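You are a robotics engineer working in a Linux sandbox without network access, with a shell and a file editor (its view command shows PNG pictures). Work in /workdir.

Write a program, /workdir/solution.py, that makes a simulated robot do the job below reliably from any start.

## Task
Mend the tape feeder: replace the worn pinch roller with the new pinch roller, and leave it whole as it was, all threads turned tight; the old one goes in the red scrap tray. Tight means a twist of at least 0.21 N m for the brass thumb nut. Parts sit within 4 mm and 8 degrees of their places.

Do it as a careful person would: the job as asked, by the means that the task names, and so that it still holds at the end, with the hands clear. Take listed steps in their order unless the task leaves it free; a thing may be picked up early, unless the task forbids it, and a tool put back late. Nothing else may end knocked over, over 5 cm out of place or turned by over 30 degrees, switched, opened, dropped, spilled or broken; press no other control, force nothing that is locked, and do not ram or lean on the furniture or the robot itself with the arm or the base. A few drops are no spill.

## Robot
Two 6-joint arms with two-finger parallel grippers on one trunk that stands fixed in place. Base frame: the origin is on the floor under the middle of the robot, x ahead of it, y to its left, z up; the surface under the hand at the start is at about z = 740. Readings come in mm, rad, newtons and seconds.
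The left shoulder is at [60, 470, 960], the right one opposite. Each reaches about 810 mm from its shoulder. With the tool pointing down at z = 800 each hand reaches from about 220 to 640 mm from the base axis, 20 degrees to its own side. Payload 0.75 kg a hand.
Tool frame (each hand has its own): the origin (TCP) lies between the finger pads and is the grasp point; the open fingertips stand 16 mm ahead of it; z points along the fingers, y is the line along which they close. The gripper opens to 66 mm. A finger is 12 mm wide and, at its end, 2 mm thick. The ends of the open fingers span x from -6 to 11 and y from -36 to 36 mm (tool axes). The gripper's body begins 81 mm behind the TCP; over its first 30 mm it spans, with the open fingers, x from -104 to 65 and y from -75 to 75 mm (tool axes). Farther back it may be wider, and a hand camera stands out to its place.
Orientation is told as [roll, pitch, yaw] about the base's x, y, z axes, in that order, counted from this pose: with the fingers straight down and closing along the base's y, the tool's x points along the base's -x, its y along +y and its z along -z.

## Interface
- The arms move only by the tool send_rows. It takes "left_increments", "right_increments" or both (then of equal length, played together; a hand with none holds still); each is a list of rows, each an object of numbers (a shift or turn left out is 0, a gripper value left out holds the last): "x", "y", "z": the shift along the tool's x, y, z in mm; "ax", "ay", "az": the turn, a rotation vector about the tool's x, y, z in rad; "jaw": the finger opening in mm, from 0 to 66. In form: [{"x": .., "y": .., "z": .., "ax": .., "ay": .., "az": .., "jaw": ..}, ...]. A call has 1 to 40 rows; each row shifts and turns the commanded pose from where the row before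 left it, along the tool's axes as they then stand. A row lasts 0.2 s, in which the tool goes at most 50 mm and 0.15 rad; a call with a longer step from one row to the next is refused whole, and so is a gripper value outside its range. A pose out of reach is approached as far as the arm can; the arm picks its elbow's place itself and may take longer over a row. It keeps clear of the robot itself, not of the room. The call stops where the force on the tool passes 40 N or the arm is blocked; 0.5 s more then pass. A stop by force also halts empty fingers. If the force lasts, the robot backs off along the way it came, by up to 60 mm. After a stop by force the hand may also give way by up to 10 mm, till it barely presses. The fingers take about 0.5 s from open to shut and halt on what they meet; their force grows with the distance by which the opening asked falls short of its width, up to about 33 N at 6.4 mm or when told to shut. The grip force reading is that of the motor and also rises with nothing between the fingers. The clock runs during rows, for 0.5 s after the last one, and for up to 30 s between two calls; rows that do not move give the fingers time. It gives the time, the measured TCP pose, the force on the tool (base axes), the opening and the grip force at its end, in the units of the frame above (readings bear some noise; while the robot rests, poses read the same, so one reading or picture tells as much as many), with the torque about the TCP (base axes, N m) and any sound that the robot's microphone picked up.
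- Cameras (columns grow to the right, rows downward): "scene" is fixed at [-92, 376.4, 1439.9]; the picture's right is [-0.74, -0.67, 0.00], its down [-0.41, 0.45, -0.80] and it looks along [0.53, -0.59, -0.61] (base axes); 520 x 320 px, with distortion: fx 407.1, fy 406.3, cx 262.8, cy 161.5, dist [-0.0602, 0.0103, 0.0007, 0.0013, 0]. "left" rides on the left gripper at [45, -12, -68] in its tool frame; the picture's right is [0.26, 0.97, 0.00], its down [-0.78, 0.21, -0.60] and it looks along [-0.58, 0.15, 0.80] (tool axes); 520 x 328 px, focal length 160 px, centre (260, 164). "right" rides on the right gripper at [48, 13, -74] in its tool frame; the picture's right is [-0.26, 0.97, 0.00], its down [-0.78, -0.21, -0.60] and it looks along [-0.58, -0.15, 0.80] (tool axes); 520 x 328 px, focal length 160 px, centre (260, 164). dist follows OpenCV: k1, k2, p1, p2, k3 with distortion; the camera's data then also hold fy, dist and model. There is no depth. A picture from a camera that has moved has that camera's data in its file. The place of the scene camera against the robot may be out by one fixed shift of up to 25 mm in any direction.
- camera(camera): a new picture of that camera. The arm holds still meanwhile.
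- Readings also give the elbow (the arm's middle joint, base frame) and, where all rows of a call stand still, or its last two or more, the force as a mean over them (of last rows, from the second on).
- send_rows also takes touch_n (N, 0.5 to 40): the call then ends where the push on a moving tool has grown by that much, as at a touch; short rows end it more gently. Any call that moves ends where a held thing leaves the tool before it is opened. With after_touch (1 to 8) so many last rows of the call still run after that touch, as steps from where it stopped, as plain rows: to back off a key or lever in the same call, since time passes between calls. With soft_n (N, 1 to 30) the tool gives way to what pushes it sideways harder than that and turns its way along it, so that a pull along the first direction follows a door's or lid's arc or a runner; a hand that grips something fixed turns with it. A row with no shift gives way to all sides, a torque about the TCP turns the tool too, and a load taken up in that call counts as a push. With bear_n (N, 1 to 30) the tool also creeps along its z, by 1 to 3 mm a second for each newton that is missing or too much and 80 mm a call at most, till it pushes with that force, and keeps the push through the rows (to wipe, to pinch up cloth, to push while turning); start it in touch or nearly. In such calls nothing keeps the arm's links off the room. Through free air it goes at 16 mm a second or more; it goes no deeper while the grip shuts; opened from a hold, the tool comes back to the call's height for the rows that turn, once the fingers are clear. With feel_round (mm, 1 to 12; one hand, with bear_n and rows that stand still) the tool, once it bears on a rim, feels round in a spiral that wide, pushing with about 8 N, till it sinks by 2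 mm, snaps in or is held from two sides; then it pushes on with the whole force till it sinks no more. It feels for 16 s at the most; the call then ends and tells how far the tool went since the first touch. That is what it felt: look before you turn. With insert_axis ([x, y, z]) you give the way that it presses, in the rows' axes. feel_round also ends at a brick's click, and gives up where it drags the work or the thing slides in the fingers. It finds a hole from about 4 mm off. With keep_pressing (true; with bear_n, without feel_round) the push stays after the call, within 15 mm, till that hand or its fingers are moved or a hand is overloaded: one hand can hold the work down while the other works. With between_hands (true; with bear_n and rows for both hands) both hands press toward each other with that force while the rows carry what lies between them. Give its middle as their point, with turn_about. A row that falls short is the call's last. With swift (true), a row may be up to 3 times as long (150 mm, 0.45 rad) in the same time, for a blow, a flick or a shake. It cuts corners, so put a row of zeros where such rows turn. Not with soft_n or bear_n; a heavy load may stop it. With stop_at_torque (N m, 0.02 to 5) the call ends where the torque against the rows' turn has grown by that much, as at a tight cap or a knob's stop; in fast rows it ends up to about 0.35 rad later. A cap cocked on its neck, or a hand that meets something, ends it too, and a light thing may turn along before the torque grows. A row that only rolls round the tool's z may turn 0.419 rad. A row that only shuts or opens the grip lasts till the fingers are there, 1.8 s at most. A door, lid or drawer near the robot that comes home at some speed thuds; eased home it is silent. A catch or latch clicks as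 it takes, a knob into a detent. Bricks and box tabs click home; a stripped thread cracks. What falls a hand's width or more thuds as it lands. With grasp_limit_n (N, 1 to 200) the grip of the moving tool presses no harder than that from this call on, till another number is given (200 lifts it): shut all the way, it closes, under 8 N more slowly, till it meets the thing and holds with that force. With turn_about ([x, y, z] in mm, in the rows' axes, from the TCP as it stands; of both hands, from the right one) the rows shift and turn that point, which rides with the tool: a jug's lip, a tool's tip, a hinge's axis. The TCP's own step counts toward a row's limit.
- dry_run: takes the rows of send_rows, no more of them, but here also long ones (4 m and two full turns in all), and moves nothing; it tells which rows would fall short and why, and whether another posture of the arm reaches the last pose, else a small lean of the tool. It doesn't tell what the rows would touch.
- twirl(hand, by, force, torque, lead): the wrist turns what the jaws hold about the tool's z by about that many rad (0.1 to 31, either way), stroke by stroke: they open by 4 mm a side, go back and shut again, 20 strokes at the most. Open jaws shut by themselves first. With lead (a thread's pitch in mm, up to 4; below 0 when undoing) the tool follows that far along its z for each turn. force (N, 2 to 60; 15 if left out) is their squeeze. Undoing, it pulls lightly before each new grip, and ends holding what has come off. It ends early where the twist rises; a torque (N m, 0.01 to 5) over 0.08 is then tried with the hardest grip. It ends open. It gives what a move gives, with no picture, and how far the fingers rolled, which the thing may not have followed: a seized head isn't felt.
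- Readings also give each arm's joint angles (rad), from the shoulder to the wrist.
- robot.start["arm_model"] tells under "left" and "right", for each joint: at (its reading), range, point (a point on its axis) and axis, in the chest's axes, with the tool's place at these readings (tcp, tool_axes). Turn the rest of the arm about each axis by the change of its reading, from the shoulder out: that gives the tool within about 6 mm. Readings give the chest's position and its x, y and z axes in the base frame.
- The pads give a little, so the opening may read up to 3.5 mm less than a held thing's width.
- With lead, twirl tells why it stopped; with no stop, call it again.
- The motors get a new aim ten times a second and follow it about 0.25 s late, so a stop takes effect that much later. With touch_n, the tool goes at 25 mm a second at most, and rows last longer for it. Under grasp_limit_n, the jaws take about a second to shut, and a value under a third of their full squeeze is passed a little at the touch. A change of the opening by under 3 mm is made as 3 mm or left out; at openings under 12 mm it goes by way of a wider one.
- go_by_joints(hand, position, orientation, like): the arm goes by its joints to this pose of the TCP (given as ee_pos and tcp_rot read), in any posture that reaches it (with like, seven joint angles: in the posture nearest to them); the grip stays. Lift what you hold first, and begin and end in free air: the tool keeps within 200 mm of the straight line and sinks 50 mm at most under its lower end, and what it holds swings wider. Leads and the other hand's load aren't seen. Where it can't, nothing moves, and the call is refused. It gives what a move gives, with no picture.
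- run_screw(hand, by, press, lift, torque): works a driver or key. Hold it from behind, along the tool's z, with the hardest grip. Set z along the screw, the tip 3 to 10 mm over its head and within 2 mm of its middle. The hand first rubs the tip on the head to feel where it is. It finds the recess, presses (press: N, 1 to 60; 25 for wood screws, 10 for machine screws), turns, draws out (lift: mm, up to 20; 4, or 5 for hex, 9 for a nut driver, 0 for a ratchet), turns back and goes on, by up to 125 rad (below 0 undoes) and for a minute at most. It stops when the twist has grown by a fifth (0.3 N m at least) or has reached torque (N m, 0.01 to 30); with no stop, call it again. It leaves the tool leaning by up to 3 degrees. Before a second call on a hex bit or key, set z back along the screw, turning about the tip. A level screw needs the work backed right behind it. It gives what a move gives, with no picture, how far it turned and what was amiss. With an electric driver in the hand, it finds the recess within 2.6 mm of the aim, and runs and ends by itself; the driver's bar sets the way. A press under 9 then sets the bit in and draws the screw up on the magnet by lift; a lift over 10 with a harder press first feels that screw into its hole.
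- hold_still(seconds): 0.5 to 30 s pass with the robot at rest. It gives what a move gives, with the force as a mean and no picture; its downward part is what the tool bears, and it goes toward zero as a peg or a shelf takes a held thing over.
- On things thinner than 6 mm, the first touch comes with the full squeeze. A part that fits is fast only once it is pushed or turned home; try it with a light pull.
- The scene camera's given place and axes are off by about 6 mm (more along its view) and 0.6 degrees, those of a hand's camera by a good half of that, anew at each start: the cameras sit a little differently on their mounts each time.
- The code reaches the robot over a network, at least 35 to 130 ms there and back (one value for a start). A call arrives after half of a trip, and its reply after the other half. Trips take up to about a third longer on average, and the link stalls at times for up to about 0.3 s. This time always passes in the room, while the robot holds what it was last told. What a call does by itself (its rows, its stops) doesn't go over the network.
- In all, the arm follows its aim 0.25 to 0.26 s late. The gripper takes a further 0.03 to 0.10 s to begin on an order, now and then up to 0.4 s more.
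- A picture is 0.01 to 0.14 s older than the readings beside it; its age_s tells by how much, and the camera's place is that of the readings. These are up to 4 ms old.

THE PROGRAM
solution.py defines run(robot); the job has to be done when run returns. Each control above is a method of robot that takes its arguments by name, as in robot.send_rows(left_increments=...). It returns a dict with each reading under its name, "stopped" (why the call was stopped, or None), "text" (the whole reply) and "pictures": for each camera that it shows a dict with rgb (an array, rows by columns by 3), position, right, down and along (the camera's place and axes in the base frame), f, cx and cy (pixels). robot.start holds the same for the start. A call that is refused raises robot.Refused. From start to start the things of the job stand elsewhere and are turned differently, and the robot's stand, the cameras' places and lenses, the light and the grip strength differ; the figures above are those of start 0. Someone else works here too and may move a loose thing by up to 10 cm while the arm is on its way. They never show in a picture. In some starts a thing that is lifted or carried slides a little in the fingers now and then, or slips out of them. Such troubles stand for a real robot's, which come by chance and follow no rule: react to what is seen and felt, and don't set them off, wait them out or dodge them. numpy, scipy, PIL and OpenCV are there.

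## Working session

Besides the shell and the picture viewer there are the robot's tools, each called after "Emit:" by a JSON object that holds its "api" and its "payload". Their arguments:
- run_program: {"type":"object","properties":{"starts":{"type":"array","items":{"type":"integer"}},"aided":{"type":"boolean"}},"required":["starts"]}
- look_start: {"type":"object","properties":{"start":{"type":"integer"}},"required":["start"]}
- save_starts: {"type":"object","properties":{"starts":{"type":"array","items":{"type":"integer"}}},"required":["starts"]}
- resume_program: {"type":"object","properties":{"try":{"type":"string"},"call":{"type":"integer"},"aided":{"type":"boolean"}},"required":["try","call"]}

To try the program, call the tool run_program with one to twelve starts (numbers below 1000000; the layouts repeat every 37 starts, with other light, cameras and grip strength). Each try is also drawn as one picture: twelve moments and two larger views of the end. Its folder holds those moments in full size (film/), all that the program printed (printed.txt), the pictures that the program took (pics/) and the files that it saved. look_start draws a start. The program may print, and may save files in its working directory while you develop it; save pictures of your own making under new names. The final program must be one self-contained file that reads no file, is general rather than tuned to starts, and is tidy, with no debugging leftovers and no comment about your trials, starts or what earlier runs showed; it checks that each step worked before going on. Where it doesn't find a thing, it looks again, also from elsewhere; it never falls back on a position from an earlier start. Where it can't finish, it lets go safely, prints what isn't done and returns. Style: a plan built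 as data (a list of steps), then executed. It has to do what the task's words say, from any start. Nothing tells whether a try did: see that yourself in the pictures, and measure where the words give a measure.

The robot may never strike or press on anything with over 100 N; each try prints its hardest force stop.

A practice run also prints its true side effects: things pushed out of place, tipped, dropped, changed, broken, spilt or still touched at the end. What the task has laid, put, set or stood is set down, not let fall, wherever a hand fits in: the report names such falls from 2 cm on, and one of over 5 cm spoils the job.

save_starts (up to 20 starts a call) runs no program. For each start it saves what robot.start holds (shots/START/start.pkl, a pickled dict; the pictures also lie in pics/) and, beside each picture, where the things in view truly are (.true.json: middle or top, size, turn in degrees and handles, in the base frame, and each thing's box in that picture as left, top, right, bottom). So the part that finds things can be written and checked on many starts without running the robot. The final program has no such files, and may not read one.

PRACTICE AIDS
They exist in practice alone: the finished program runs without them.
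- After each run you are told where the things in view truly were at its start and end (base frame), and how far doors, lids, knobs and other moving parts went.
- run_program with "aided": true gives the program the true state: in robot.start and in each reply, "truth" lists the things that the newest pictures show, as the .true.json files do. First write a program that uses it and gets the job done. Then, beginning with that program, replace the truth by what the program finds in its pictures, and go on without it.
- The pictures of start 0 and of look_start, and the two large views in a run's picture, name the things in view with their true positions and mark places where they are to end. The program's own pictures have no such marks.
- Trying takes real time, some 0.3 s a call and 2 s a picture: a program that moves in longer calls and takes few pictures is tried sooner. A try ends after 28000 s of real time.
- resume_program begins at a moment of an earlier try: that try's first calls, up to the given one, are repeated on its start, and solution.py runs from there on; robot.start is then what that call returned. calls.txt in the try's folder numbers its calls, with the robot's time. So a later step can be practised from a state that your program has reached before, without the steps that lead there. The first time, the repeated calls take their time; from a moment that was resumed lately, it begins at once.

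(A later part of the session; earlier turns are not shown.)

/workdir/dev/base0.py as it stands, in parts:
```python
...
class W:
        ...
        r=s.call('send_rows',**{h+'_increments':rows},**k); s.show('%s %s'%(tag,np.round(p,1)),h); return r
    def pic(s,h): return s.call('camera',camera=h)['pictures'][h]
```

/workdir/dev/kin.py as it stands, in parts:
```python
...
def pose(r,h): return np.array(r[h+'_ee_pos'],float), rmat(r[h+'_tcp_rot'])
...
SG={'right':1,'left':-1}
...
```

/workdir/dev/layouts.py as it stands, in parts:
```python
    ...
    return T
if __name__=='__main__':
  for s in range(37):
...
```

```bash
cd /workdir; cat runs/*_start11/printed.txt | cut -c1-220
```

```text
to [ 300.  300. 1050.] 2.8 [300.4, 298.9, 1048.9] [-0.005, 0.0, 0.002] lag [ 1 -1 -2 -4  7 -1] F [6.0, -4.0, 2.5] [-0.08, -0.15, 0.01] op 66.1 0.0 
to [ 353. -165.  960.] 4.8 [351.5, -168.4, 962.0] [-0.007, 0.003, 0.002] lag [  2   8  -5   3 -10   3] F [-5.8, -6.5, -1.1] [-0.15, 0.21, 0.02] op 66.1 0.0 
right hand would fall short: row 1 (row 1: the arm is stretched; short by 211.0 mm and 0.0 rad; no clear posture reaches the last pose from here)
every row is in reach
j0 +1 [ 351.8 -163.8  960. ] 6.2 [351.2, -166.4, 961.0] [-0.005, 0.002, 0.002] lag [ 2  5 -4  2 -6  0] F [-4.4, -4.6, 0.5] [-0.14, 0.18, -0.01] op 66.1 0.1 
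j0 +1 [ 350.6 -162.7  960. ] 7.4 [350.5, -165.0, 961.4] [-0.005, 0.002, 0.003] lag [ 3  4  0  2 -8 -3] F [-4.5, -5.0, 0.0] [-0.13, 0.09, 0.04] op 66.1 0.0 
j0 +1 [ 349.3 -161.5  960. ] 8.6 [349.4, -163.8, 961.4] [-0.005, 0.002, 0.009] lag [ 3  3  0  2 -8 -1] F [-1.9, -3.4, 0.1] [-0.15, 0.12, 0.06] op 66.1 0.0 
j0 +1 [ 348.1 -160.4  960. ] 9.8 [347.9, -162.2, 961.2] [-0.004, 0.0, 0.012] lag [ 1  4 -2  3 -5 -3] F [-4.0, -4.1, 0.0] [-0.19, 0.12, 0.01] op 66.1 0.0 
j0 +1 [ 346.8 -159.2  960. ] 11.0 [347.0, -161.0, 961.2] [-0.004, 0.0, 0.016] lag [ 2  3  0  3 -6 -3] F [-0.9, -1.8, 1.1] [-0.23, 0.14, 0.01] op 66.1 0.1 
j0 -1 [ 348.1 -160.4  960. ] 12.2 [347.1, -161.0, 961.1] [-0.004, 0.0, 0.016] lag [-2  3  0  3 -5 -3] F [-1.3, -0.4, 1.9] [-0.22, 0.15, -0.05] op 66.1 0.0 
j0 -1 [ 349.3 -161.5  960. ] 13.4 [348.3, -161.8, 961.3] [-0.004, 0.0, 0.016] lag [-3  2  1  3 -6  1] F [-3.2, -2.3, -0.1] [-0.17, 0.09, 0.0] op 66.1 0.0 
j0 -1 [ 350.6 -162.7  960. ] 14.6 [349.6, -162.4, 961.1] [-0.002, 0.0, 0.012] lag [-3  1  2  1 -5  1] F [0.3, 0.2, 2.0] [-0.2, 0.13, 0.04] op 66.1 0.0 
j0 -1 [ 351.8 -163.8  960. ] 15.8 [351.0, -164.1, 961.2] [-0.002, -0.002, 0.007] lag [-2  3 -1  3 -3  0] F [-0.2, -0.4, 2.0] [-0.21, 0.08, 0.01] op 66.1 0.2 
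j0 -1 [ 353. -165.  960.] 17.0 [352.3, -164.6, 961.0] [-0.002, -0.001, 0.003] lag [-3  1  2  2 -4  0] F [-0.8, -0.8, 2.1] [-0.21, 0.14, 0.03] op 66.1 0.2 
j0 -1 [ 354.2 -166.2  960. ] 18.2 [353.7, -166.0, 960.8] [-0.001, -0.002, 0.0] lag [-2  2  0  2 -1  1] F [-2.1, -1.0, 0.5] [-0.1, 0.0, 0.0] op 66.1 0.0 
j0 -1 [ 355.4 -167.4  960. ] 19.4 [354.0, -166.8, 961.0] [-0.004, -0.002, -0.005] lag [-5  2  1  4 -4 -3] F [-4.1, -3.6, -1.5] [0.12, -0.02, -0.03] op 66.1 0.0 
j0 -1 [ 356.6 -168.5  960. ] 20.6 [355.7, -168.0, 961.1] [-0.004, -0.002, -0.009] lag [-4  1  3  4 -5 -3] F [-2.8, -2.6, -0.7] [0.08, -0.02, -0.03] op 66.1 0.1 
j0 +1 [ 355.4 -167.4  960. ] 21.8 [355.7, -168.0, 961.1] [-0.004, -0.002, -0.009] lag [ 0  1  3  4 -5 -3] F [-1.9, -3.4, 0.3] [0.12, -0.02, 0.03] op 66.1 0.1 
j0 +1 [ 354.2 -166.2  960. ] 22.9 [354.9, -167.5, 961.2] [-0.004, -0.002, -0.009] lag [ 1  2  2  4 -5 -5] F [-3.5, -4.3, -0.7] [0.05, -0.05, 0.0] op 66.1 0.1 
j0 +1 [ 353. -165.  960.] 24.1 [354.5, -166.1, 960.9] [-0.002, -0.004, -0.005] lag [ 2  1  2  4 -1 -4] F [1.6, 0.9, 2.2] [-0.22, 0.11, -0.02] op 66.1 0.1 
j1 +1 [ 353.  -165.   956.6] 25.4 [354.2, -165.3, 960.7] [-0.002, -0.005, -0.004] lag [ 0  8  3  5  0 -5] F [0.8, 0.6, 1.9] [-0.17, 0.2, -0.04] op 66.1 0.0 
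j1 +1 [ 353.  -165.   953.2] 26.6 [353.9, -165.4, 957.8] [-0.005, 0.0, -0.004] lag [ 1 11  0  4  2 -4] F [-0.4, -0.7, 1.8] [-0.1, 0.08, -0.03] op 66.1 0.0 
j1 +1 [ 352.9 -165.1  949.9] 27.8 [353.9, -165.4, 953.7] [-0.012, 0.007, -0.002] lag [ 1  9  1  3  1 -2] F [-1.2, -2.6, 1.3] [-0.05, 0.0, 0.04] op 66.1 0.0 
j1 +1 [ 352.8 -165.2  946.5] 29.0 [353.5, -165.4, 949.6] [-0.019, 0.014, -0.002] lag [ 0  8  0  3  1 -3] F [-1.6, -3.3, 0.7] [0.02, 0.04, 0.03] op 66.1 0.0 
j1 +1 [ 352.8 -165.2  943.1] 30.2 [353.5, -165.3, 947.0] [-0.024, 0.018, -0.002] lag [ 0  9  1  4  1 -3] F [-1.8, -2.0, 0.2] [0.11, -0.05, 0.03] op 66.1 0.1 
j1 -1 [ 352.8 -165.2  946.5] 31.4 [353.2, -165.8, 947.0] [-0.028, 0.019, -0.002] lag [-1  0  1  6 -3 -4] F [-2.6, -3.2, -0.4] [0.13, -0.01, 0.02] op 66.1 0.1 
j1 -1 [ 352.9 -165.1  949.9] 32.6 [353.2, -165.8, 947.1] [-0.028, 0.021, -0.002] lag [ 0 -8  3  4 -5 -3] F [-2.8, -1.9, -2.6] [0.14, -0.18, 0.03] op 66.1 0.1 
j1 -1 [ 353.  -165.   953.2] 33.8 [353.2, -165.6, 947.2] [-0.028, 0.019, -0.002] lag [ -1 -16   2   6  -4  -5] F [-0.2, -1.7, -2.3] [0.05, 0.05, 0.02] op 66.1 0.1 
j1 -1 [ 353.  -165.   956.6] 35.0 [353.1, -165.3, 947.4] [-0.026, 0.021, -0.002] lag [ -1 -24   3   3  -5  -3] F [2.9, 3.1, -0.9] [-0.06, -0.01, 0.0] op 66.1 0.1 
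j1 -1 [ 353. -165.  960.] 36.2 [353.2, -165.5, 949.2] [-0.023, 0.016, -0.002] lag [ -1 -27   2   4  -3  -4] F [6.4, 5.8, 0.5] [-0.18, 0.1, 0.0] op 66.1 0.0 
j1 -1 [ 353.  -165.   963.4] 37.4 [353.3, -165.6, 951.8] [-0.019, 0.012, -0.002] lag [ -1 -29   2   5  -3  -4] F [3.0, 4.1, -1.6] [0.03, -0.04, -0.01] op 66.1 0.0 
j1 -1 [ 353.  -165.   966.8] 38.6 [353.1, -165.4, 954.4] [-0.014, 0.007, -0.002] lag [ -1 -30   1   5  -2  -5] F [1.9, 3.3, -2.7] [0.05, -0.08, 0.02] op 66.1 0.1 
j1 -1 [ 352.9 -165.1  970.1] 39.8 [353.2, -165.2, 958.5] [-0.007, 0.001, -0.002] lag [ -1 -29   2   4  -3  -4] F [3.3, 4.1, -1.8] [0.03, -0.06, 0.01] op 66.1 0.0 
j1 +1 [ 353.  -165.   966.8] 40.9 [353.1, -164.9, 958.7] [-0.005, 0.002, -0.002] lag [ -1 -21   2   2  -3  -3] F [2.5, 3.9, -0.9] [-0.05, 0.0, -0.01] op 66.1 0.1 
j1 +1 [ 353.  -165.   963.4] 42.1 [353.1, -164.9, 958.8] [-0.005, 0.002, -0.002] lag [ -1 -13   3   2  -3  -3] F [2.8, 2.3, 0.7] [-0.08, 0.16, 0.01] op 66.1 0.1 
j1 +1 [ 353. -165.  960.] 43.3 [353.2, -164.8, 958.9] [-0.005, 0.002, -0.002] lag [-1 -5  4  2 -4 -3] F [-2.0, -1.6, -1.9] [0.07, -0.13, 0.02] op 66.1 0.2 
j2 +1 [ 351.5 -166.6  957.7] 44.6 [353.2, -165.0, 958.7] [-0.005, 0.0, -0.002] lag [-1 -4  9  4 -1 -4] F [2.0, 2.4, 1.6] [0.03, 0.03, -0.02] op 66.1 0.2 
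j2 +1 [ 349.9 -168.2  955.4] 45.8 [351.7, -166.1, 957.1] [-0.009, 0.007, -0.002] lag [-1 -4 12  1 -3 -3] F [2.4, 2.1, 2.3] [-0.08, -0.05, 0.01] op 66.1 0.0 
j2 +1 [ 348.4 -169.8  953.1] 47.0 [350.5, -167.5, 955.2] [-0.014, 0.012, -0.002] lag [-1 -5 14  1 -4 -3] F [0.7, 1.0, 1.3] [0.12, -0.1, 0.02] op 66.1 0.1 
j2 +1 [ 346.8 -171.5  950.9] 48.2 [348.2, -169.8, 951.6] [-0.023, 0.017, -0.002] lag [-2 -4  8  4 -1 -5] F [1.3, 0.9, 1.7] [0.04, 0.0, 0.03] op 66.1 0.0 
j2 +1 [ 345.2 -173.1  948.6] 49.4 [347.1, -171.4, 949.3] [-0.028, 0.025, -0.002] lag [ 0 -6 11  1 -3 -2] F [2.3, 1.8, 1.8] [0.02, 0.02, 0.0] op 66.1 0.1 
j2 -1 [ 346.8 -171.5  950.9] 50.6 [347.0, -171.4, 949.3] [-0.028, 0.025, -0.002] lag [ 0 -6  3  1 -3 -2] F [-1.9, -1.9, -1.1] [0.04, -0.1, 0.02] op 66.1 0.1 
j2 -1 [ 348.4 -169.8  953.1] 51.8 [347.2, -171.3, 949.6] [-0.028, 0.023, -0.002] lag [-1 -5 -5  3 -2 -3] F [-3.0, -2.0, -1.9] [-0.12, 0.15, 0.02] op 66.1 0.2 
j2 -1 [ 349.9 -168.2  955.4] 53.0 [349.4, -169.0, 953.6] [-0.019, 0.016, -0.002] lag [ 0 -4  0  2 -4 -3] F [-0.6, -1.4, -0.3] [-0.12, 0.17, 0.0] op 66.1 0.1 
j2 -1 [ 351.5 -166.6  957.7] 54.1 [350.5, -167.7, 955.0] [-0.016, 0.012, -0.002] lag [-1 -5 -2  2 -5 -4] F [-4.3, -5.4, -1.7] [0.04, 0.0, -0.01] op 66.1 0.2 
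j2 -1 [ 353. -165.  960.] 55.4 [352.3, -165.9, 957.7] [-0.008, 0.005, -0.001] lag [-1 -4 -2  2 -3 -2] F [-4.7, -4.8, -3.6] [0.13, -0.06, -0.04] op 66.1 0.0 
j2 -1 [ 354.5 -163.4  962.3] 56.5 [353.7, -164.7, 959.4] [-0.006, 0.002, -0.002] lag [-1 -6 -1  3 -7 -3] F [-3.7, -5.1, -2.2] [0.07, -0.04, -0.01] op 66.1 0.0 
j2 -1 [ 356.  -161.8  964.7] 57.7 [355.3, -163.0, 961.8] [0.002, -0.005, -0.002] lag [ 0 -5 -2  2 -4 -3] F [-3.3, -2.6, -1.3] [-0.13, 0.14, -0.02] op 66.1 0.1 
j2 -1 [ 357.5 -160.3  967. ] 58.9 [356.4, -161.7, 963.6] [0.005, -0.01, -0.002] lag [-1 -6 -4  4 -4 -4] F [-1.2, -1.6, -0.7] [-0.12, 0.16, 0.05] op 66.1 0.0 
j2 +1 [ 356.  -161.8  964.7] 60.1 [356.7, -161.3, 963.7] [0.007, -0.011, -0.002] lag [-1 -6  5  3 -3 -4] F [-1.6, -0.7, 0.1] [0.02, -0.02, 0.02] op 66.1 0.0 
j2 +1 [ 354.5 -163.4  962.3] 61.3 [355.8, -162.6, 962.0] [0.003, -0.009, -0.002] lag [-1 -5  6  5 -1 -4] F [2.8, 2.8, 1.8] [-0.04, 0.1, -0.03] op 66.1 0.0 
j2 +1 [ 353. -165.  960.] 62.5 [354.7, -162.9, 961.0] [0.002, -0.003, -0.002] lag [-1 -6 12  1 -2 -3] F [2.9, 2.5, 2.1] [0.02, -0.12, 0.01] op 66.1 0.2 
j3 +1 [ 351.9 -163.9  960. ] 63.7 [354.4, -163.2, 960.5] [0.0, -0.001, -0.002] lag [-1 -6 11  9 -4 -3] F [0.5, 0.6, -0.3] [0.06, -0.1, 0.05] op 66.1 0.0 
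j3 +1 [ 350.8 -162.9  960. ] 64.9 [352.8, -162.1, 960.0] [0.007, 0.007, -0.005] lag [ 0 -6  9  6 -3 -3] F [1.9, 1.9, 1.0] [-0.04, -0.02, 0.04] op 66.1 0.1 
j3 +1 [ 349.7 -161.8  960.1] 66.1 [351.3, -161.1, 959.7] [0.012, 0.012, -0.007] lag [-1 -5  7  6 -1 -4] F [-0.2, 0.8, 1.0] [0.03, -0.05, -0.01] op 66.1 0.0 
j3 +1 [ 348.6 -160.7  960.1] 67.3 [350.2, -159.9, 959.8] [0.017, 0.017, -0.009] lag [-2 -5  7  7 -1 -5] F [-0.6, -0.9, -0.4] [0.1, -0.17, 0.02] op 66.1 0.1 
j3 +1 [ 347.5 -159.6  960.1] 68.5 [349.5, -159.2, 959.8] [0.021, 0.022, -0.01] lag [-1 -6  7  9 -2 -3] F [-1.6, -0.9, -0.6] [0.11, -0.18, 0.01] op 66.1 0.1 
j3 -1 [ 348.6 -160.7  960.1] 69.7 [349.5, -159.3, 959.8] [0.021, 0.022, -0.01] lag [-1 -6  7  1 -1 -3] F [-0.8, -1.1, -0.2] [0.01, -0.05, -0.03] op 66.1 0.0 
j3 -1 [ 349.7 -161.8  960.1] 70.9 [350.4, -160.6, 959.8] [0.014, 0.018, -0.009] lag [-1 -6  8  1 -4 -4] F [1.4, 1.5, 1.2] [-0.03, 0.08, 0.02] op 66.1 0.1 
j3 -1 [ 350.8 -162.9  960. ] 72.1 [351.6, -161.7, 959.6] [0.009, 0.012, -0.007] lag [-1 -6  7  1 -3 -4] F [0.1, 0.0, 0.2] [0.09, -0.01, -0.01] op 66.1 0.0 
j3 -1 [ 351.9 -163.9  960. ] 73.3 [352.8, -162.9, 959.2] [0.002, 0.006, -0.005] lag [-1 -7  7  2 -3 -5] F [0.3, -0.1, 0.3] [0.05, 0.0, 0.03] op 66.1 0.0 
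j3 -1 [ 353. -165.  960.] 74.5 [354.0, -164.1, 959.5] [-0.003, 0.0, -0.003] lag [-1 -6  7  2 -3 -4] F [1.4, -0.4, 0.2] [0.11, -0.02, 0.01] op 66.1 0.0 
j3 -1 [ 354.1 -166.1  960. ] 75.7 [355.0, -165.4, 959.3] [-0.009, -0.005, 0.0] lag [-1 -6  6  2 -3 -3] F [1.4, 0.7, 1.6] [-0.09, 0.03, -0.01] op 66.1 0.0 
j3 -1 [ 355.2 -167.1  960. ] 76.8 [356.2, -166.4, 959.3] [-0.016, -0.012, 0.002] lag [-2 -7  7  4 -4 -5] F [0.0, 1.2, 0.4] [0.13, 0.01, 0.01] op 66.1 0.1 
j3 -1 [ 356.4 -168.2  960.1] 78.0 [357.5, -167.8, 958.9] [-0.021, -0.017, 0.005] lag [ 0 -7  6  4 -2 -3] F [1.7, 2.3, 1.3] [-0.11, 0.0, -0.01] op 66.1 0.1 
j3 +1 [ 355.2 -167.1  960. ] 79.2 [357.1, -167.6, 958.8] [-0.021, -0.017, 0.005] lag [-1 -6  5 12 -2 -4] F [1.1, 2.1, 1.9] [-0.1, 0.08, 0.0] op 66.1 0.1 
j3 +1 [ 354.1 -166.1  960. ] 80.4 [355.2, -165.7, 958.4] [-0.012, -0.009, 0.004] lag [-2 -6  3  7  0 -2] F [3.4, 3.1, 2.4] [-0.25, 0.14, -0.01] op 66.1 0.1 
j3 +1 [ 353. -165.  960.] 81.6 [353.4, -164.1, 958.4] [-0.005, 0.0, 0.004] lag [-2 -7  4  4 -1  1] F [2.7, 3.2, 2.9] [-0.21, 0.15, 0.01] op 66.1 0.0 
j4 +1 [ 351.9 -166.2  960. ] 82.9 [353.5, -164.9, 958.2] [-0.009, 0.002, 0.004] lag [-2 -8  5  5  3  1] F [0.9, 1.5, 1.2] [0.2, -0.11, -0.04] op 66.1 0.0 
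j4 +1 [ 350.8 -167.3  960. ] 84.1 [352.0, -166.1, 958.5] [-0.012, 0.009, 0.002] lag [-1 -6  4  2  4  1] F [-0.8, 0.7, 0.2] [0.15, -0.18, -0.04] op 66.1 0.0 
j4 +1 [ 349.7 -168.5  960.1] 85.2 [351.4, -166.7, 958.2] [-0.016, 0.011, 0.002] lag [-1 -6  3  3  8  0] F [2.9, 3.0, 0.9] [0.18, -0.15, -0.04] op 66.1 0.1 
j4 +1 [ 348.6 -169.6  960.1] 86.4 [349.2, -169.4, 958.3] [-0.028, 0.023, 0.002] lag [-1 -6  3  3 -1  1] F [-0.8, -1.3, -1.8] [0.16, -0.15, 0.01] op 66.1 0.1 
j4 +1 [ 347.5 -170.8  960.2] 87.6 [348.5, -170.0, 958.3] [-0.031, 0.026, 0.002] lag [-1 -6  2  3  3  1] F [0.9, 1.1, -0.7] [0.21, -0.16, 0.01] op 66.1 0.1 
j4 -1 [ 348.6 -169.6  960.1] 88.8 [348.5, -170.0, 958.3] [-0.031, 0.026, 0.002] lag [-1 -6  2  3 -5  1] F [-3.0, -1.8, -1.9] [0.09, -0.1, 0.0] op 66.1 0.1 
j4 -1 [ 349.7 -168.5  960.1] 90.0 [349.7, -169.1, 958.6] [-0.028, 0.021, 0.002] lag [-1 -7  5  4 -9  0] F [-0.2, -2.0, 0.9] [-0.12, 0.14, 0.01] op 66.1 0.0 
j4 -1 [ 350.8 -167.3  960. ] 91.2 [350.4, -168.5, 958.4] [-0.023, 0.017, 0.002] lag [ 0 -6  3  4 -9  1] F [-0.1, -0.5, 0.1] [-0.21, 0.2, -0.03] op 66.1 0.1 
j4 -1 [ 351.9 -166.2  960. ] 92.4 [352.1, -166.7, 958.3] [-0.016, 0.009, 0.003] lag [-1 -7  4  5 -7  1] F [-0.1, -0.4, 0.7] [-0.13, 0.2, -0.02] op 66.1 0.1 
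j4 -1 [ 353. -165.  960.] 93.7 [352.8, -165.9, 958.3] [-0.011, 0.006, 0.004] lag [ 0 -7  4  3 -9  3] F [-0.7, -0.8, 0.5] [-0.14, 0.16, 0.01] op 66.1 0.0 
j4 -1 [ 354.1 -163.8  960. ] 94.9 [353.6, -164.9, 958.4] [-0.007, 0.002, 0.003] lag [ -1  -7   5   4 -12   1] F [-1.5, -2.3, 0.1] [-0.14, 0.2, -0.01] op 66.1 0.0 
j4 -1 [ 355.2 -162.7  960. ] 96.1 [355.6, -162.6, 958.6] [0.005, -0.009, 0.002] lag [-1 -6  4  3 -4  0] F [-0.3, -0.5, 0.3] [-0.19, 0.14, -0.01] op 66.1 0.1 
j4 -1 [ 356.3 -161.5  960.1] 97.3 [356.6, -161.7, 958.2] [0.011, -0.012, 0.002] lag [ 0 -7  4  1 -5  2] F [1.6, 1.0, 0.8] [-0.17, 0.19, 0.0] op 66.1 0.1 
j4 +1 [ 355.2 -162.7  960. ] 98.5 [356.6, -161.7, 958.2] [0.011, -0.012, 0.002] lag [ 0 -7  4  1  3  2] F [-0.4, 0.0, -0.4] [-0.02, -0.07, -0.01] op 66.1 0.0 
j4 +1 [ 354.1 -163.8  960. ] 99.7 [356.0, -162.2, 958.3] [0.007, -0.011, 0.003] lag [-1 -6  4  3  8  1] F [0.6, 1.6, -0.7] [0.16, -0.1, 0.03] op 66.1 0.1 
j4 +1 [ 353. -165.  960.] 100.8 [354.4, -163.8, 958.0] [0.0, -0.003, 0.002] lag [-1 -6  2  2  6  1] F [-0.2, -0.7, 0.3] [0.23, -0.11, -0.02] op 66.1 0.1 
j5 +1 [ 353. -165.  960.] 102.1 [353.5, -164.8, 958.4] [-0.005, 0.0, -0.003] lag [-1 -5  2  4 -1  3] F [-3.8, -2.8, -1.3] [0.21, -0.13, 0.03] op 66.1 0.1 
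j5 +1 [ 353. -165.  960.] 103.3 [353.5, -164.8, 958.5] [-0.005, 0.0, -0.012] lag [-1 -5  2  4 -1  2] F [-1.9, -2.1, -2.2] [0.03, -0.13, 0.07] op 66.1 0.0 
j5 +1 [ 353. -165.  960.] 104.5 [353.6, -164.8, 958.5] [-0.005, 0.0, -0.018] lag [-1 -5  3  4 -1  4] F [-1.1, -1.1, -0.1] [-0.02, -0.01, 0.0] op 66.1 0.1 
j5 +1 [ 353. -165.  960.] 105.7 [353.6, -164.8, 958.4] [-0.005, 0.0, -0.023] lag [-1 -6  3  3 -1  7] F [-0.3, 0.2, -0.1] [0.01, -0.08, 0.03] op 66.1 0.1 
j5 +1 [ 353. -165.  960.] 106.9 [353.5, -164.9, 958.4] [-0.005, 0.0, -0.035] lag [-1 -5  2  3 -1  3] F [0.4, 0.1, -0.5] [0.04, -0.05, -0.01] op 66.1 0.1 
j5 -1 [ 353. -165.  960.] 108.1 [353.5, -164.9, 958.4] [-0.005, 0.002, -0.035] lag [ 0 -6  3  2 -2 -4] F [0.6, -0.6, -0.3] [0.03, -0.05, 0.0] op 66.1 0.1 
j5 -1 [ 353. -165.  960.] 109.2 [353.5, -165.0, 958.4] [-0.005, 0.001, -0.028] lag [ 0 -5  2  3 -1 -5] F [1.2, 1.4, -0.5] [-0.01, -0.09, -0.01] op 66.1 0.1 
j5 -1 [ 353. -165.  960.] 110.4 [353.5, -165.0, 958.3] [-0.007, 0.002, -0.021] lag [-1 -7  4  3 -4 -7] F [-0.3, 0.6, -0.5] [0.0, -0.1, 0.0] op 66.1 0.0 
j5 -1 [ 353. -165.  960.] 111.6 [353.6, -165.0, 958.4] [-0.005, 0.002, -0.014] lag [ 0 -6  3  2 -2 -6] F [-2.2, -1.2, -1.0] [0.09, -0.1, 0.0] op 66.1 0.1 
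j5 -1 [ 353. -165.  960.] 112.8 [353.6, -164.9, 958.5] [-0.005, 0.002, -0.005] lag [ 0 -6  4  2 -3 -6] F [-2.5, -3.0, -1.1] [0.04, -0.1, -0.01] op 66.1 0.0 
j5 -1 [ 353. -165.  960.] 114.0 [353.7, -164.9, 958.6] [-0.005, 0.002, 0.002] lag [ 0 -6  4  2 -3 -6] F [-2.3, -1.5, -1.0] [0.08, -0.13, 0.02] op 66.1 0.0 
j5 -1 [ 353. -165.  960.] 115.2 [353.7, -164.8, 958.6] [-0.006, 0.002, 0.012] lag [ 0 -7  5  3 -4 -5] F [-0.9, -1.7, -0.9] [-0.05, -0.06, 0.0] op 66.1 0.0 
j5 -1 [ 353. -165.  960.] 116.4 [353.7, -164.8, 958.6] [-0.005, 0.002, 0.019] lag [ 0 -6  5  2 -3 -6] F [-0.7, -0.5, 0.9] [-0.05, -0.02, 0.0] op 66.1 0.2 
j5 +1 [ 353. -165.  960.] 117.6 [353.7, -164.8, 958.6] [-0.005, 0.002, 0.019] lag [ 0 -6  5  2 -3  2] F [-0.1, -0.5, 0.0] [-0.05, 0.01, -0.02] op 66.1 0.1 
j5 +1 [ 353. -165.  960.] 118.8 [353.8, -164.7, 958.6] [-0.005, 0.002, 0.014] lag [ 0 -7  5  2 -3  5] F [-0.2, -2.5, -0.4] [-0.05, 0.0, 0.06] op 66.1 0.0 
j5 +1 [ 353. -165.  960.] 120.0 [353.8, -164.8, 958.6] [-0.005, 0.002, 0.001] lag [ 0 -7  5  2 -3  1] F [-0.2, 0.4, 0.2] [0.02, -0.05, 0.04] op 66.1 0.1 
hold 125.6 [353.7, -165.0, 958.5] [-0.005, 0.002, 0.001] lag [ 0 -6  4  2 -3  1] F [-0.1, -0.2, -0.4] [0.01, -0.05, 0.06] op 66.1 0.0 
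hold 131.2 [353.7, -165.1, 958.4] [-0.005, 0.004, 0.001] lag [ 1 -7  4  1 -4  2] F [0.1, 0.4, -1.1] [-0.01, -0.04, 0.05] op 66.1 0.1 
to [ 378. -165.  920.] 132.2 [376.1, -166.1, 922.4] [-0.005, 0.004, -0.004] lag [ -2   5   0   1 -12  -6] F [-5.1, -3.9, 0.4] [-0.17, 0.13, 0.0] op 66.1 0.0 
to [ 370.4 -147.1  920. ] 134.3 [370.9, -148.4, 920.6] [-0.002, 0.0, 0.787] lag [  2   3  -2   2  -1 -12] F [-5.9, -6.5, -1.5] [0.24, -0.14, -0.03] op 66.1 0.1 
to [ 353. -140.  920.] 136.5 [355.2, -139.7, 915.3] [0.007, 0.011, 1.567] lag [  2 -19  13   2  -7  -1] F [4.9, 5.5, 0.9] [-0.2, 0.1, 0.0] op 66.1 0.0 
to [ 334.6 -148.1  920. ] 138.6 [336.5, -148.5, 909.5] [0.028, 0.005, 2.391] lag [  2 -33  13   4  -8  -8] F [6.8, 7.9, -0.4] [-0.18, 0.14, -0.01] op 66.1 0.0 
to [ 328. -164.  920.] 140.5 [328.6, -163.8, 910.1] [0.025, -0.01, 3.093] lag [ -3 -30   8   8  -4 -13] F [6.2, 7.3, -0.6] [-0.16, 0.2, -0.04] op 66.1 0.0 
to [ 353. -140.  920.] 143.8 [352.0, -140.7, 920.5] [-0.005, 0.002, 1.58] lag [-3  5 -7  5  3  5] F [-6.2, -7.1, -2.0] [0.15, -0.2, 0.04] op 66.1 0.1 
to [ 378. -165.  920.] 147.2 [377.7, -165.1, 920.4] [-0.003, -0.004, 0.011] lag [-3  2 -2  5  0  7] F [-0.4, -0.3, 1.7] [-0.12, 0.1, 0.04] op 66.1 0.2 
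to [ 370.4 -182.9  920. ] 149.3 [370.6, -181.7, 910.3] [-0.026, -0.002, -0.791] lag [ -3 -31  12   3  -7   5] F [8.0, 8.0, -0.1] [-0.18, 0.16, 0.02] op 66.1 0.0 
to [ 353. -190.  920.] 151.4 [353.7, -190.5, 910.6] [-0.012, -0.016, -1.569] lag [  0 -25   2   4   3   0] F [6.7, 6.4, -0.1] [-0.12, 0.23, 0.0] op 66.1 0.1 
to [ 353. -165.  960.] 154.9 [353.2, -166.6, 954.6] [-0.014, 0.007, -0.007] lag [  1 -11  -3   5  -1  -7] F [-2.3, -4.4, -3.4] [0.17, -0.11, -0.01] op 66.1 0.0 
gbj 156.0 [378.8, -198.9, 945.0] [-0.011, 0.014, 0.297] lag [ -6 -15   5   5  -7 -10] F [2.7, 2.8, 3.0] [-0.14, 0.24, -0.04] op 66.1 0.1 
t: 156.0
left_ee_pos: [298.3, 302.0, 1051.2]
left_tcp_rot: [-0.011, -0.004, 0.003]
left_wrist_force: [2.7, -2.2, 1.7]
left_ft_torque: [0.13, 0.09, 0.03]
left_opening: 66.1
left_grasp_force: 0.0
left_joint angles: [0.609, -0.229, 0.0, 1.848, 0.007, 1.513, 0.611]
left_elbow: [52.1, 476.1, 1265.9]
right_ee_pos: [378.8, -198.9, 945.0]
right_tcp_rot: [-0.011, 0.014, 0.297]
right_wrist_force: [2.7, 2.8, 3.0]
right_ft_torque: [-0.14, 0.24, -0.04]
right_opening: 66.1
right_grasp_force: 0.1
right_joint angles: [0.707, 0.264, 0.0, 1.611, -0.003, 1.285, 0.41]
right_elbow: [162.9, -382.0, 1234.0]
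chest position: [-0.1, -0.1, 960.0]
chest axes: [[1.0, 0.0, 0.0], [0.0, 1.0, 0.0], [0.0, 0.0, 1.0]]
to [ 380. -200.  950.] 157.2 [378.8, -199.2, 944.7] [-0.011, 0.014, 0.297] lag [ -5 -15   3   5  -6 -10] F [2.3, 2.8, 2.7] [-0.13, 0.16, -0.01] op 66.1 0.1 
gbj 158.0 [378.9, -199.4, 944.6] [-0.011, 0.015, 0.297] lag [ -5 -17  -1   4   0  -9] F [0.1, -0.1, 0.6] [0.08, 0.0, -0.05] op 66.1 0.1 
to [ 380. -200.  952.] 159.2 [378.9, -199.3, 944.5] [-0.011, 0.015, 0.297] lag [ -5 -17  -1   4   0  -9] F [-0.2, 1.6, 1.3] [0.07, 0.0, -0.03] op 66.1 0.1 
to [ 353. -165.  960.] 160.4 [352.0, -167.7, 951.7] [-0.014, 0.012, 0.006] lag [  2 -11 -13   1   5   8] F [-4.9, -4.2, -3.2] [0.19, -0.12, -0.02] op 66.1 0.1 
to [ 300.3 -165.   926.5] 162.1 [299.7, -167.3, 913.7] [-0.039, -0.478, 0.014] lag [  3 -34   3 -10  -7   8] F [3.8, 7.1, -0.5] [-0.16, 0.03, -0.15] op 66.1 0.0 
to [ 266.8 -165.   898.4] 163.5 [266.7, -164.0, 897.3] [0.011, -0.883, -0.012] lag [  6   2   5 -16  13  10] F [1.3, 1.3, 3.5] [0.09, 0.17, 0.11] op 66.1 0.1 
to [ 395.8 -165.   931.3] 166.4 [393.4, -167.3, 925.1] [-0.012, 0.403, -0.011] lag [ -1   2 -26   5  16  -5] F [-8.0, -6.6, -1.2] [0.03, -0.16, 0.01] op 66.1 0.1 
to [ 352.9 -232.1  952.9] 170.1 [351.5, -232.6, 940.8] [0.035, -0.478, 1.554] lag [ -4 -31   0  10  -3 -10] F [6.8, 3.5, 0.4] [-0.07, 0.16, 0.09] op 66.1 0.0 
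to [ 352.9 -274.7  917. ] 171.5 [353.3, -275.5, 916.3] [-0.014, -0.883, 1.587] lag [-4  4  3 17 10 -7] F [0.9, 1.0, 2.5] [-0.16, -0.08, -0.09] op 66.1 0.0 
```

```bash
cd /workdir; cat > dev/mont.py <<'EOF'
import sys,pickle,cv2,numpy as np
def montage(ims,cols=3,out='/workdir/v/a.png',scale=1):
    ims=[cv2.resize(i,None,fx=scale,fy=scale,interpolation=cv2.INTER_CUBIC) if scale!=1 else i for i in ims]
    H=max(i.shape[0] for i in ims);W=max(i.shape[1] for i in ims)
    ims=[np.pad(i,((0,H-i.shape[0]),(0,W-i.shape[1]),(0,0))) for i in ims]
    while len(ims)%cols: ims.append(np.zeros_like(ims[0]))
    cv2.imwrite(out,np.vstack([np.hstack(ims[i:i+cols]) for i in range(0,len(ims),cols)])[:,:,::-1])
def pics(run):
    import glob
    L=pickle.load(open(glob.glob(f'/workdir/runs/{run}_*/log.pkl')[0],'rb')); out=[]; last=None
    for e in L:
        r=e[2]
        if 'left_ee_pos' in r: last=r
        if e[0]=='camera':
            for c,p in r['pictures'].items(): out.append((c,p,last,r.get('truth')))
    return out
if __name__=='__main__':
    P=pics(sys.argv[1]); idx=eval(sys.argv[2]) if len(sys.argv)>2 else range(len(P))
    ims=[]
    for i in idx:
        im=P[i][1]['rgb'].copy(); cv2.putText(im,str(i),(3,14),0,0.5,(255,255,0),1); ims.append(im)
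    montage(ims,cols=int(sys.argv[3]) if len(sys.argv)>3 else 3,scale=float(sys.argv[4]) if len(sys.argv)>4 else 1); print(len(P))
EOF
python3 dev/mont.py 004 "[0,7,8,9,10,11,14,15,16,17,18,19,20]"
```

```text
21
```

View /workdir/v/a.png

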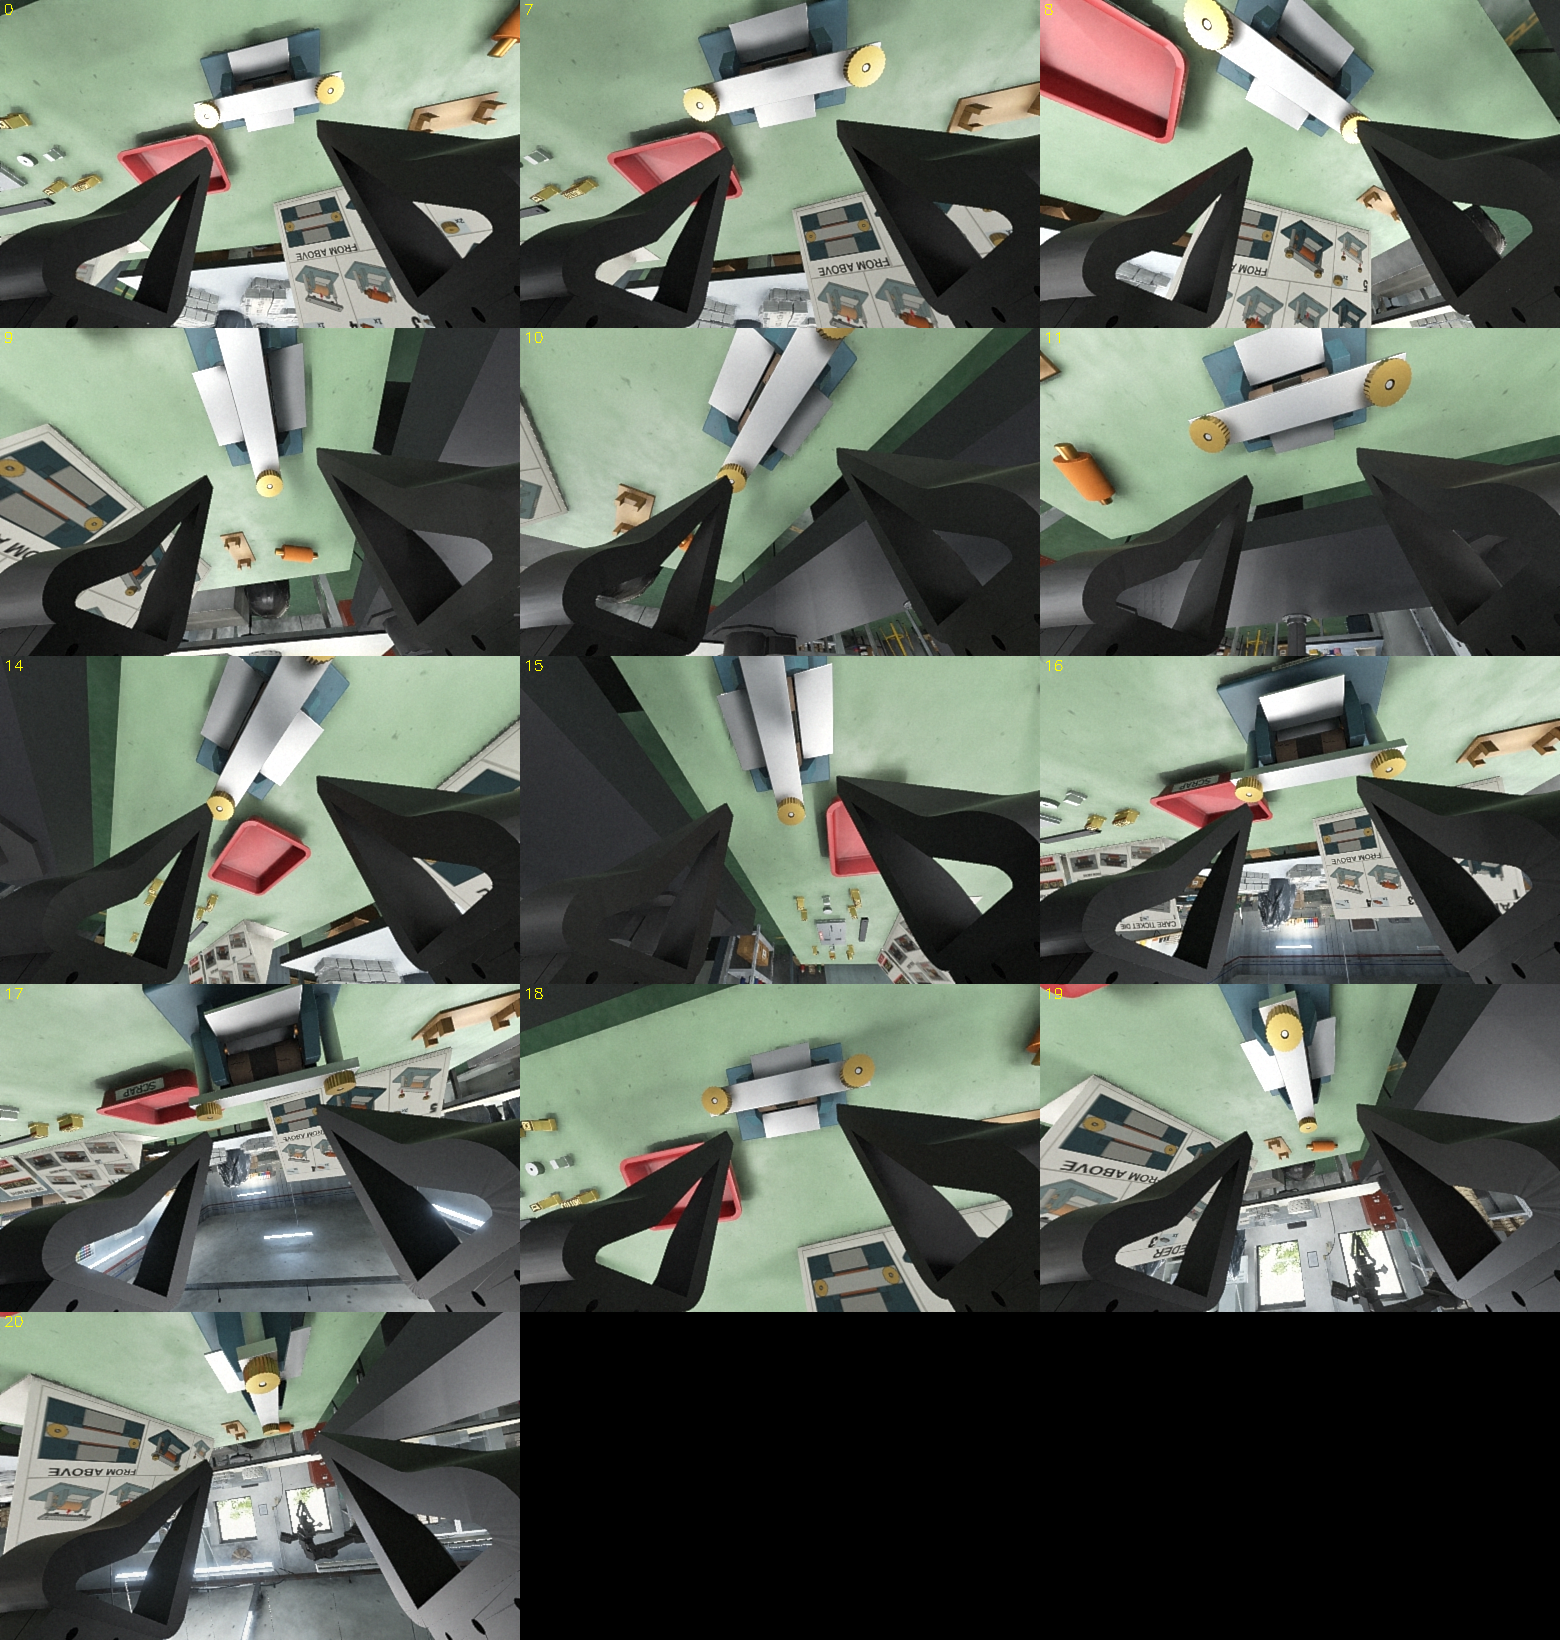

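```bash
cd /workdir; python3 - <<'EOF'
import sys; sys.path.insert(0,'dev')
from mont import *
from kin import *
P=pics('004')
g=lambda im:(255*(im/255.)**0.6).astype(np.uint8)
montage([g(P[i][1]['rgb'][y:y+150,x:x+220])[::-1,::-1] for i,x,y in [(16,160,0),(17,150,0),(19,150,0),(20,150,0)]],cols=2,scale=3.6)
for s in range(0,40,3):
    d=pickle.load(open(f'shots/{s}/start.pkl','rb'))
    for h in SG:
        p,R=pose(d,h); c=d['pictures'][h]
        print(s,h,np.round(R.T@(c['position']-p),1),np.round(R.T@c['along'],3),np.round(R.T@c['right'],3),c['f'],c['cx'],c['cy'],c.get('dist'),c['rgb'].shape)
EOF
```

```text
0 right [ 48.3  12.5 -74.4] [-0.577 -0.152  0.802] [-0.256  0.967 -0.   ] 160.5 260.0 164.0 None (328, 520, 3)
0 left [ 45.2 -11.4 -68.5] [-0.578  0.152  0.802] [0.256 0.967 0.001] 160.5 260.0 164.0 None (328, 520, 3)
3 right [ 48.7  12.8 -74.6] [-0.578 -0.152  0.802] [-0.257  0.967 -0.002] 160.5 260.0 164.0 None (328, 520, 3)
3 left [ 48.4 -11.8 -74.4] [-0.577  0.152  0.802] [0.255 0.967 0.   ] 160.5 260.0 164.0 None (328, 520, 3)
6 right [ 48.9  13.1 -74.4] [-0.577 -0.153  0.802] [-0.255  0.967  0.001] 160.5 260.0 164.0 None (328, 520, 3)
6 left [ 47.9 -12.8 -73.9] [-0.577  0.153  0.802] [ 0.257  0.967 -0.   ] 160.5 260.0 164.0 None (328, 520, 3)
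9 right [ 48.4  12.9 -74.5] [-0.577 -0.154  0.802] [-0.256  0.967  0.001] 160.5 260.0 164.0 None (328, 520, 3)
9 left [ 49.8 -13.2 -74.3] [-0.577  0.154  0.802] [ 0.257  0.966 -0.   ] 160.5 260.0 164.0 None (328, 520, 3)
12 right [ 48.9  13.  -74.4] [-0.576 -0.153  0.803] [-0.255  0.967  0.001] 160.5 260.0 164.0 None (328, 520, 3)
12 left [ 47.7 -12.3 -73.7] [-0.576  0.153  0.803] [ 0.257  0.966 -0.   ] 160.5 260.0 164.0 None (328, 520, 3)
15 right [ 48.5  12.7 -74.5] [-0.576 -0.152  0.803] [-0.257  0.967 -0.001] 160.5 260.0 164.0 None (328, 520, 3)
15 left [ 49.  -13.5 -74.3] [-0.577  0.153  0.802] [ 0.256  0.967 -0.   ] 160.5 260.0 164.0 None (328, 520, 3)
18 right [ 48.6  12.9 -74.5] [-0.578 -0.152  0.802] [-0.256  0.967 -0.001] 160.5 260.0 164.0 None (328, 520, 3)
18 left [ 49.1 -13.4 -74.5] [-0.577  0.153  0.802] [ 0.255  0.967 -0.   ] 160.5 260.0 164.0 None (328, 520, 3)
21 right [ 48.6  12.9 -74.8] [-0.576 -0.153  0.803] [-0.257  0.966 -0.001] 160.5 260.0 164.0 None (328, 520, 3)
21 left [ 49.4 -12.7 -74.3] [-0.577  0.155  0.802] [ 0.257  0.967 -0.002] 160.5 260.0 164.0 None (328, 520, 3)
24 right [ 48.4  12.3 -75.1] [-0.578 -0.151  0.802] [-0.255  0.967 -0.001] 160.5 260.0 164.0 None (328, 520, 3)
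24 left [ 49.5 -12.8 -74.1] [-0.578  0.153  0.802] [0.257 0.966 0.001] 160.5 260.0 164.0 None (328, 520, 3)
27 right [ 48.6  12.8 -74.5] [-0.577 -0.151  0.803] [-0.255  0.967 -0.001] 160.5 260.0 164.0 None (328, 520, 3)
27 left [ 49.  -12.2 -74. ] [-0.577  0.154  0.802] [ 0.257  0.966 -0.001] 160.5 260.0 164.0 None (328, 520, 3)
30 right [ 48.8  12.7 -74.6] [-0.576 -0.153  0.803] [-0.257  0.966 -0.   ] 160.5 260.0 164.0 None (328, 520, 3)
30 left [ 48.1 -12.1 -74. ] [-0.576  0.152  0.803] [ 0.254  0.967 -0.001] 160.5 260.0 164.0 None (328, 520, 3)
33 right [ 48.2  12.9 -74.3] [-0.574 -0.153  0.804] [-0.256  0.967  0.001] 160.5 260.0 164.0 None (328, 520, 3)
33 left [ 48.9 -14.  -73.6] [-0.575  0.153  0.804] [ 0.256  0.967 -0.001] 160.5 260.0 164.0 None (328, 520, 3)
36 right [ 48.6  13.1 -74.5] [-0.578 -0.153  0.802] [-0.257  0.967 -0.   ] 160.5 260.0 164.0 None (328, 520, 3)
36 left [ 48.3 -13.3 -74. ] [-0.578  0.151  0.802] [0.255 0.967 0.001] 160.5 260.0 164.0 None (328, 520, 3)
39 right [ 48.8  13.2 -74.7] [-0.575 -0.153  0.804] [-0.256  0.967  0.   ] 160.5 260.0 164.0 None (328, 520, 3)
39 left [ 47.6 -12.8 -74.5] [-0.575  0.152  0.804] [ 0.255  0.967 -0.   ] 160.5 260.0 164.0 None (328, 520, 3)
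```

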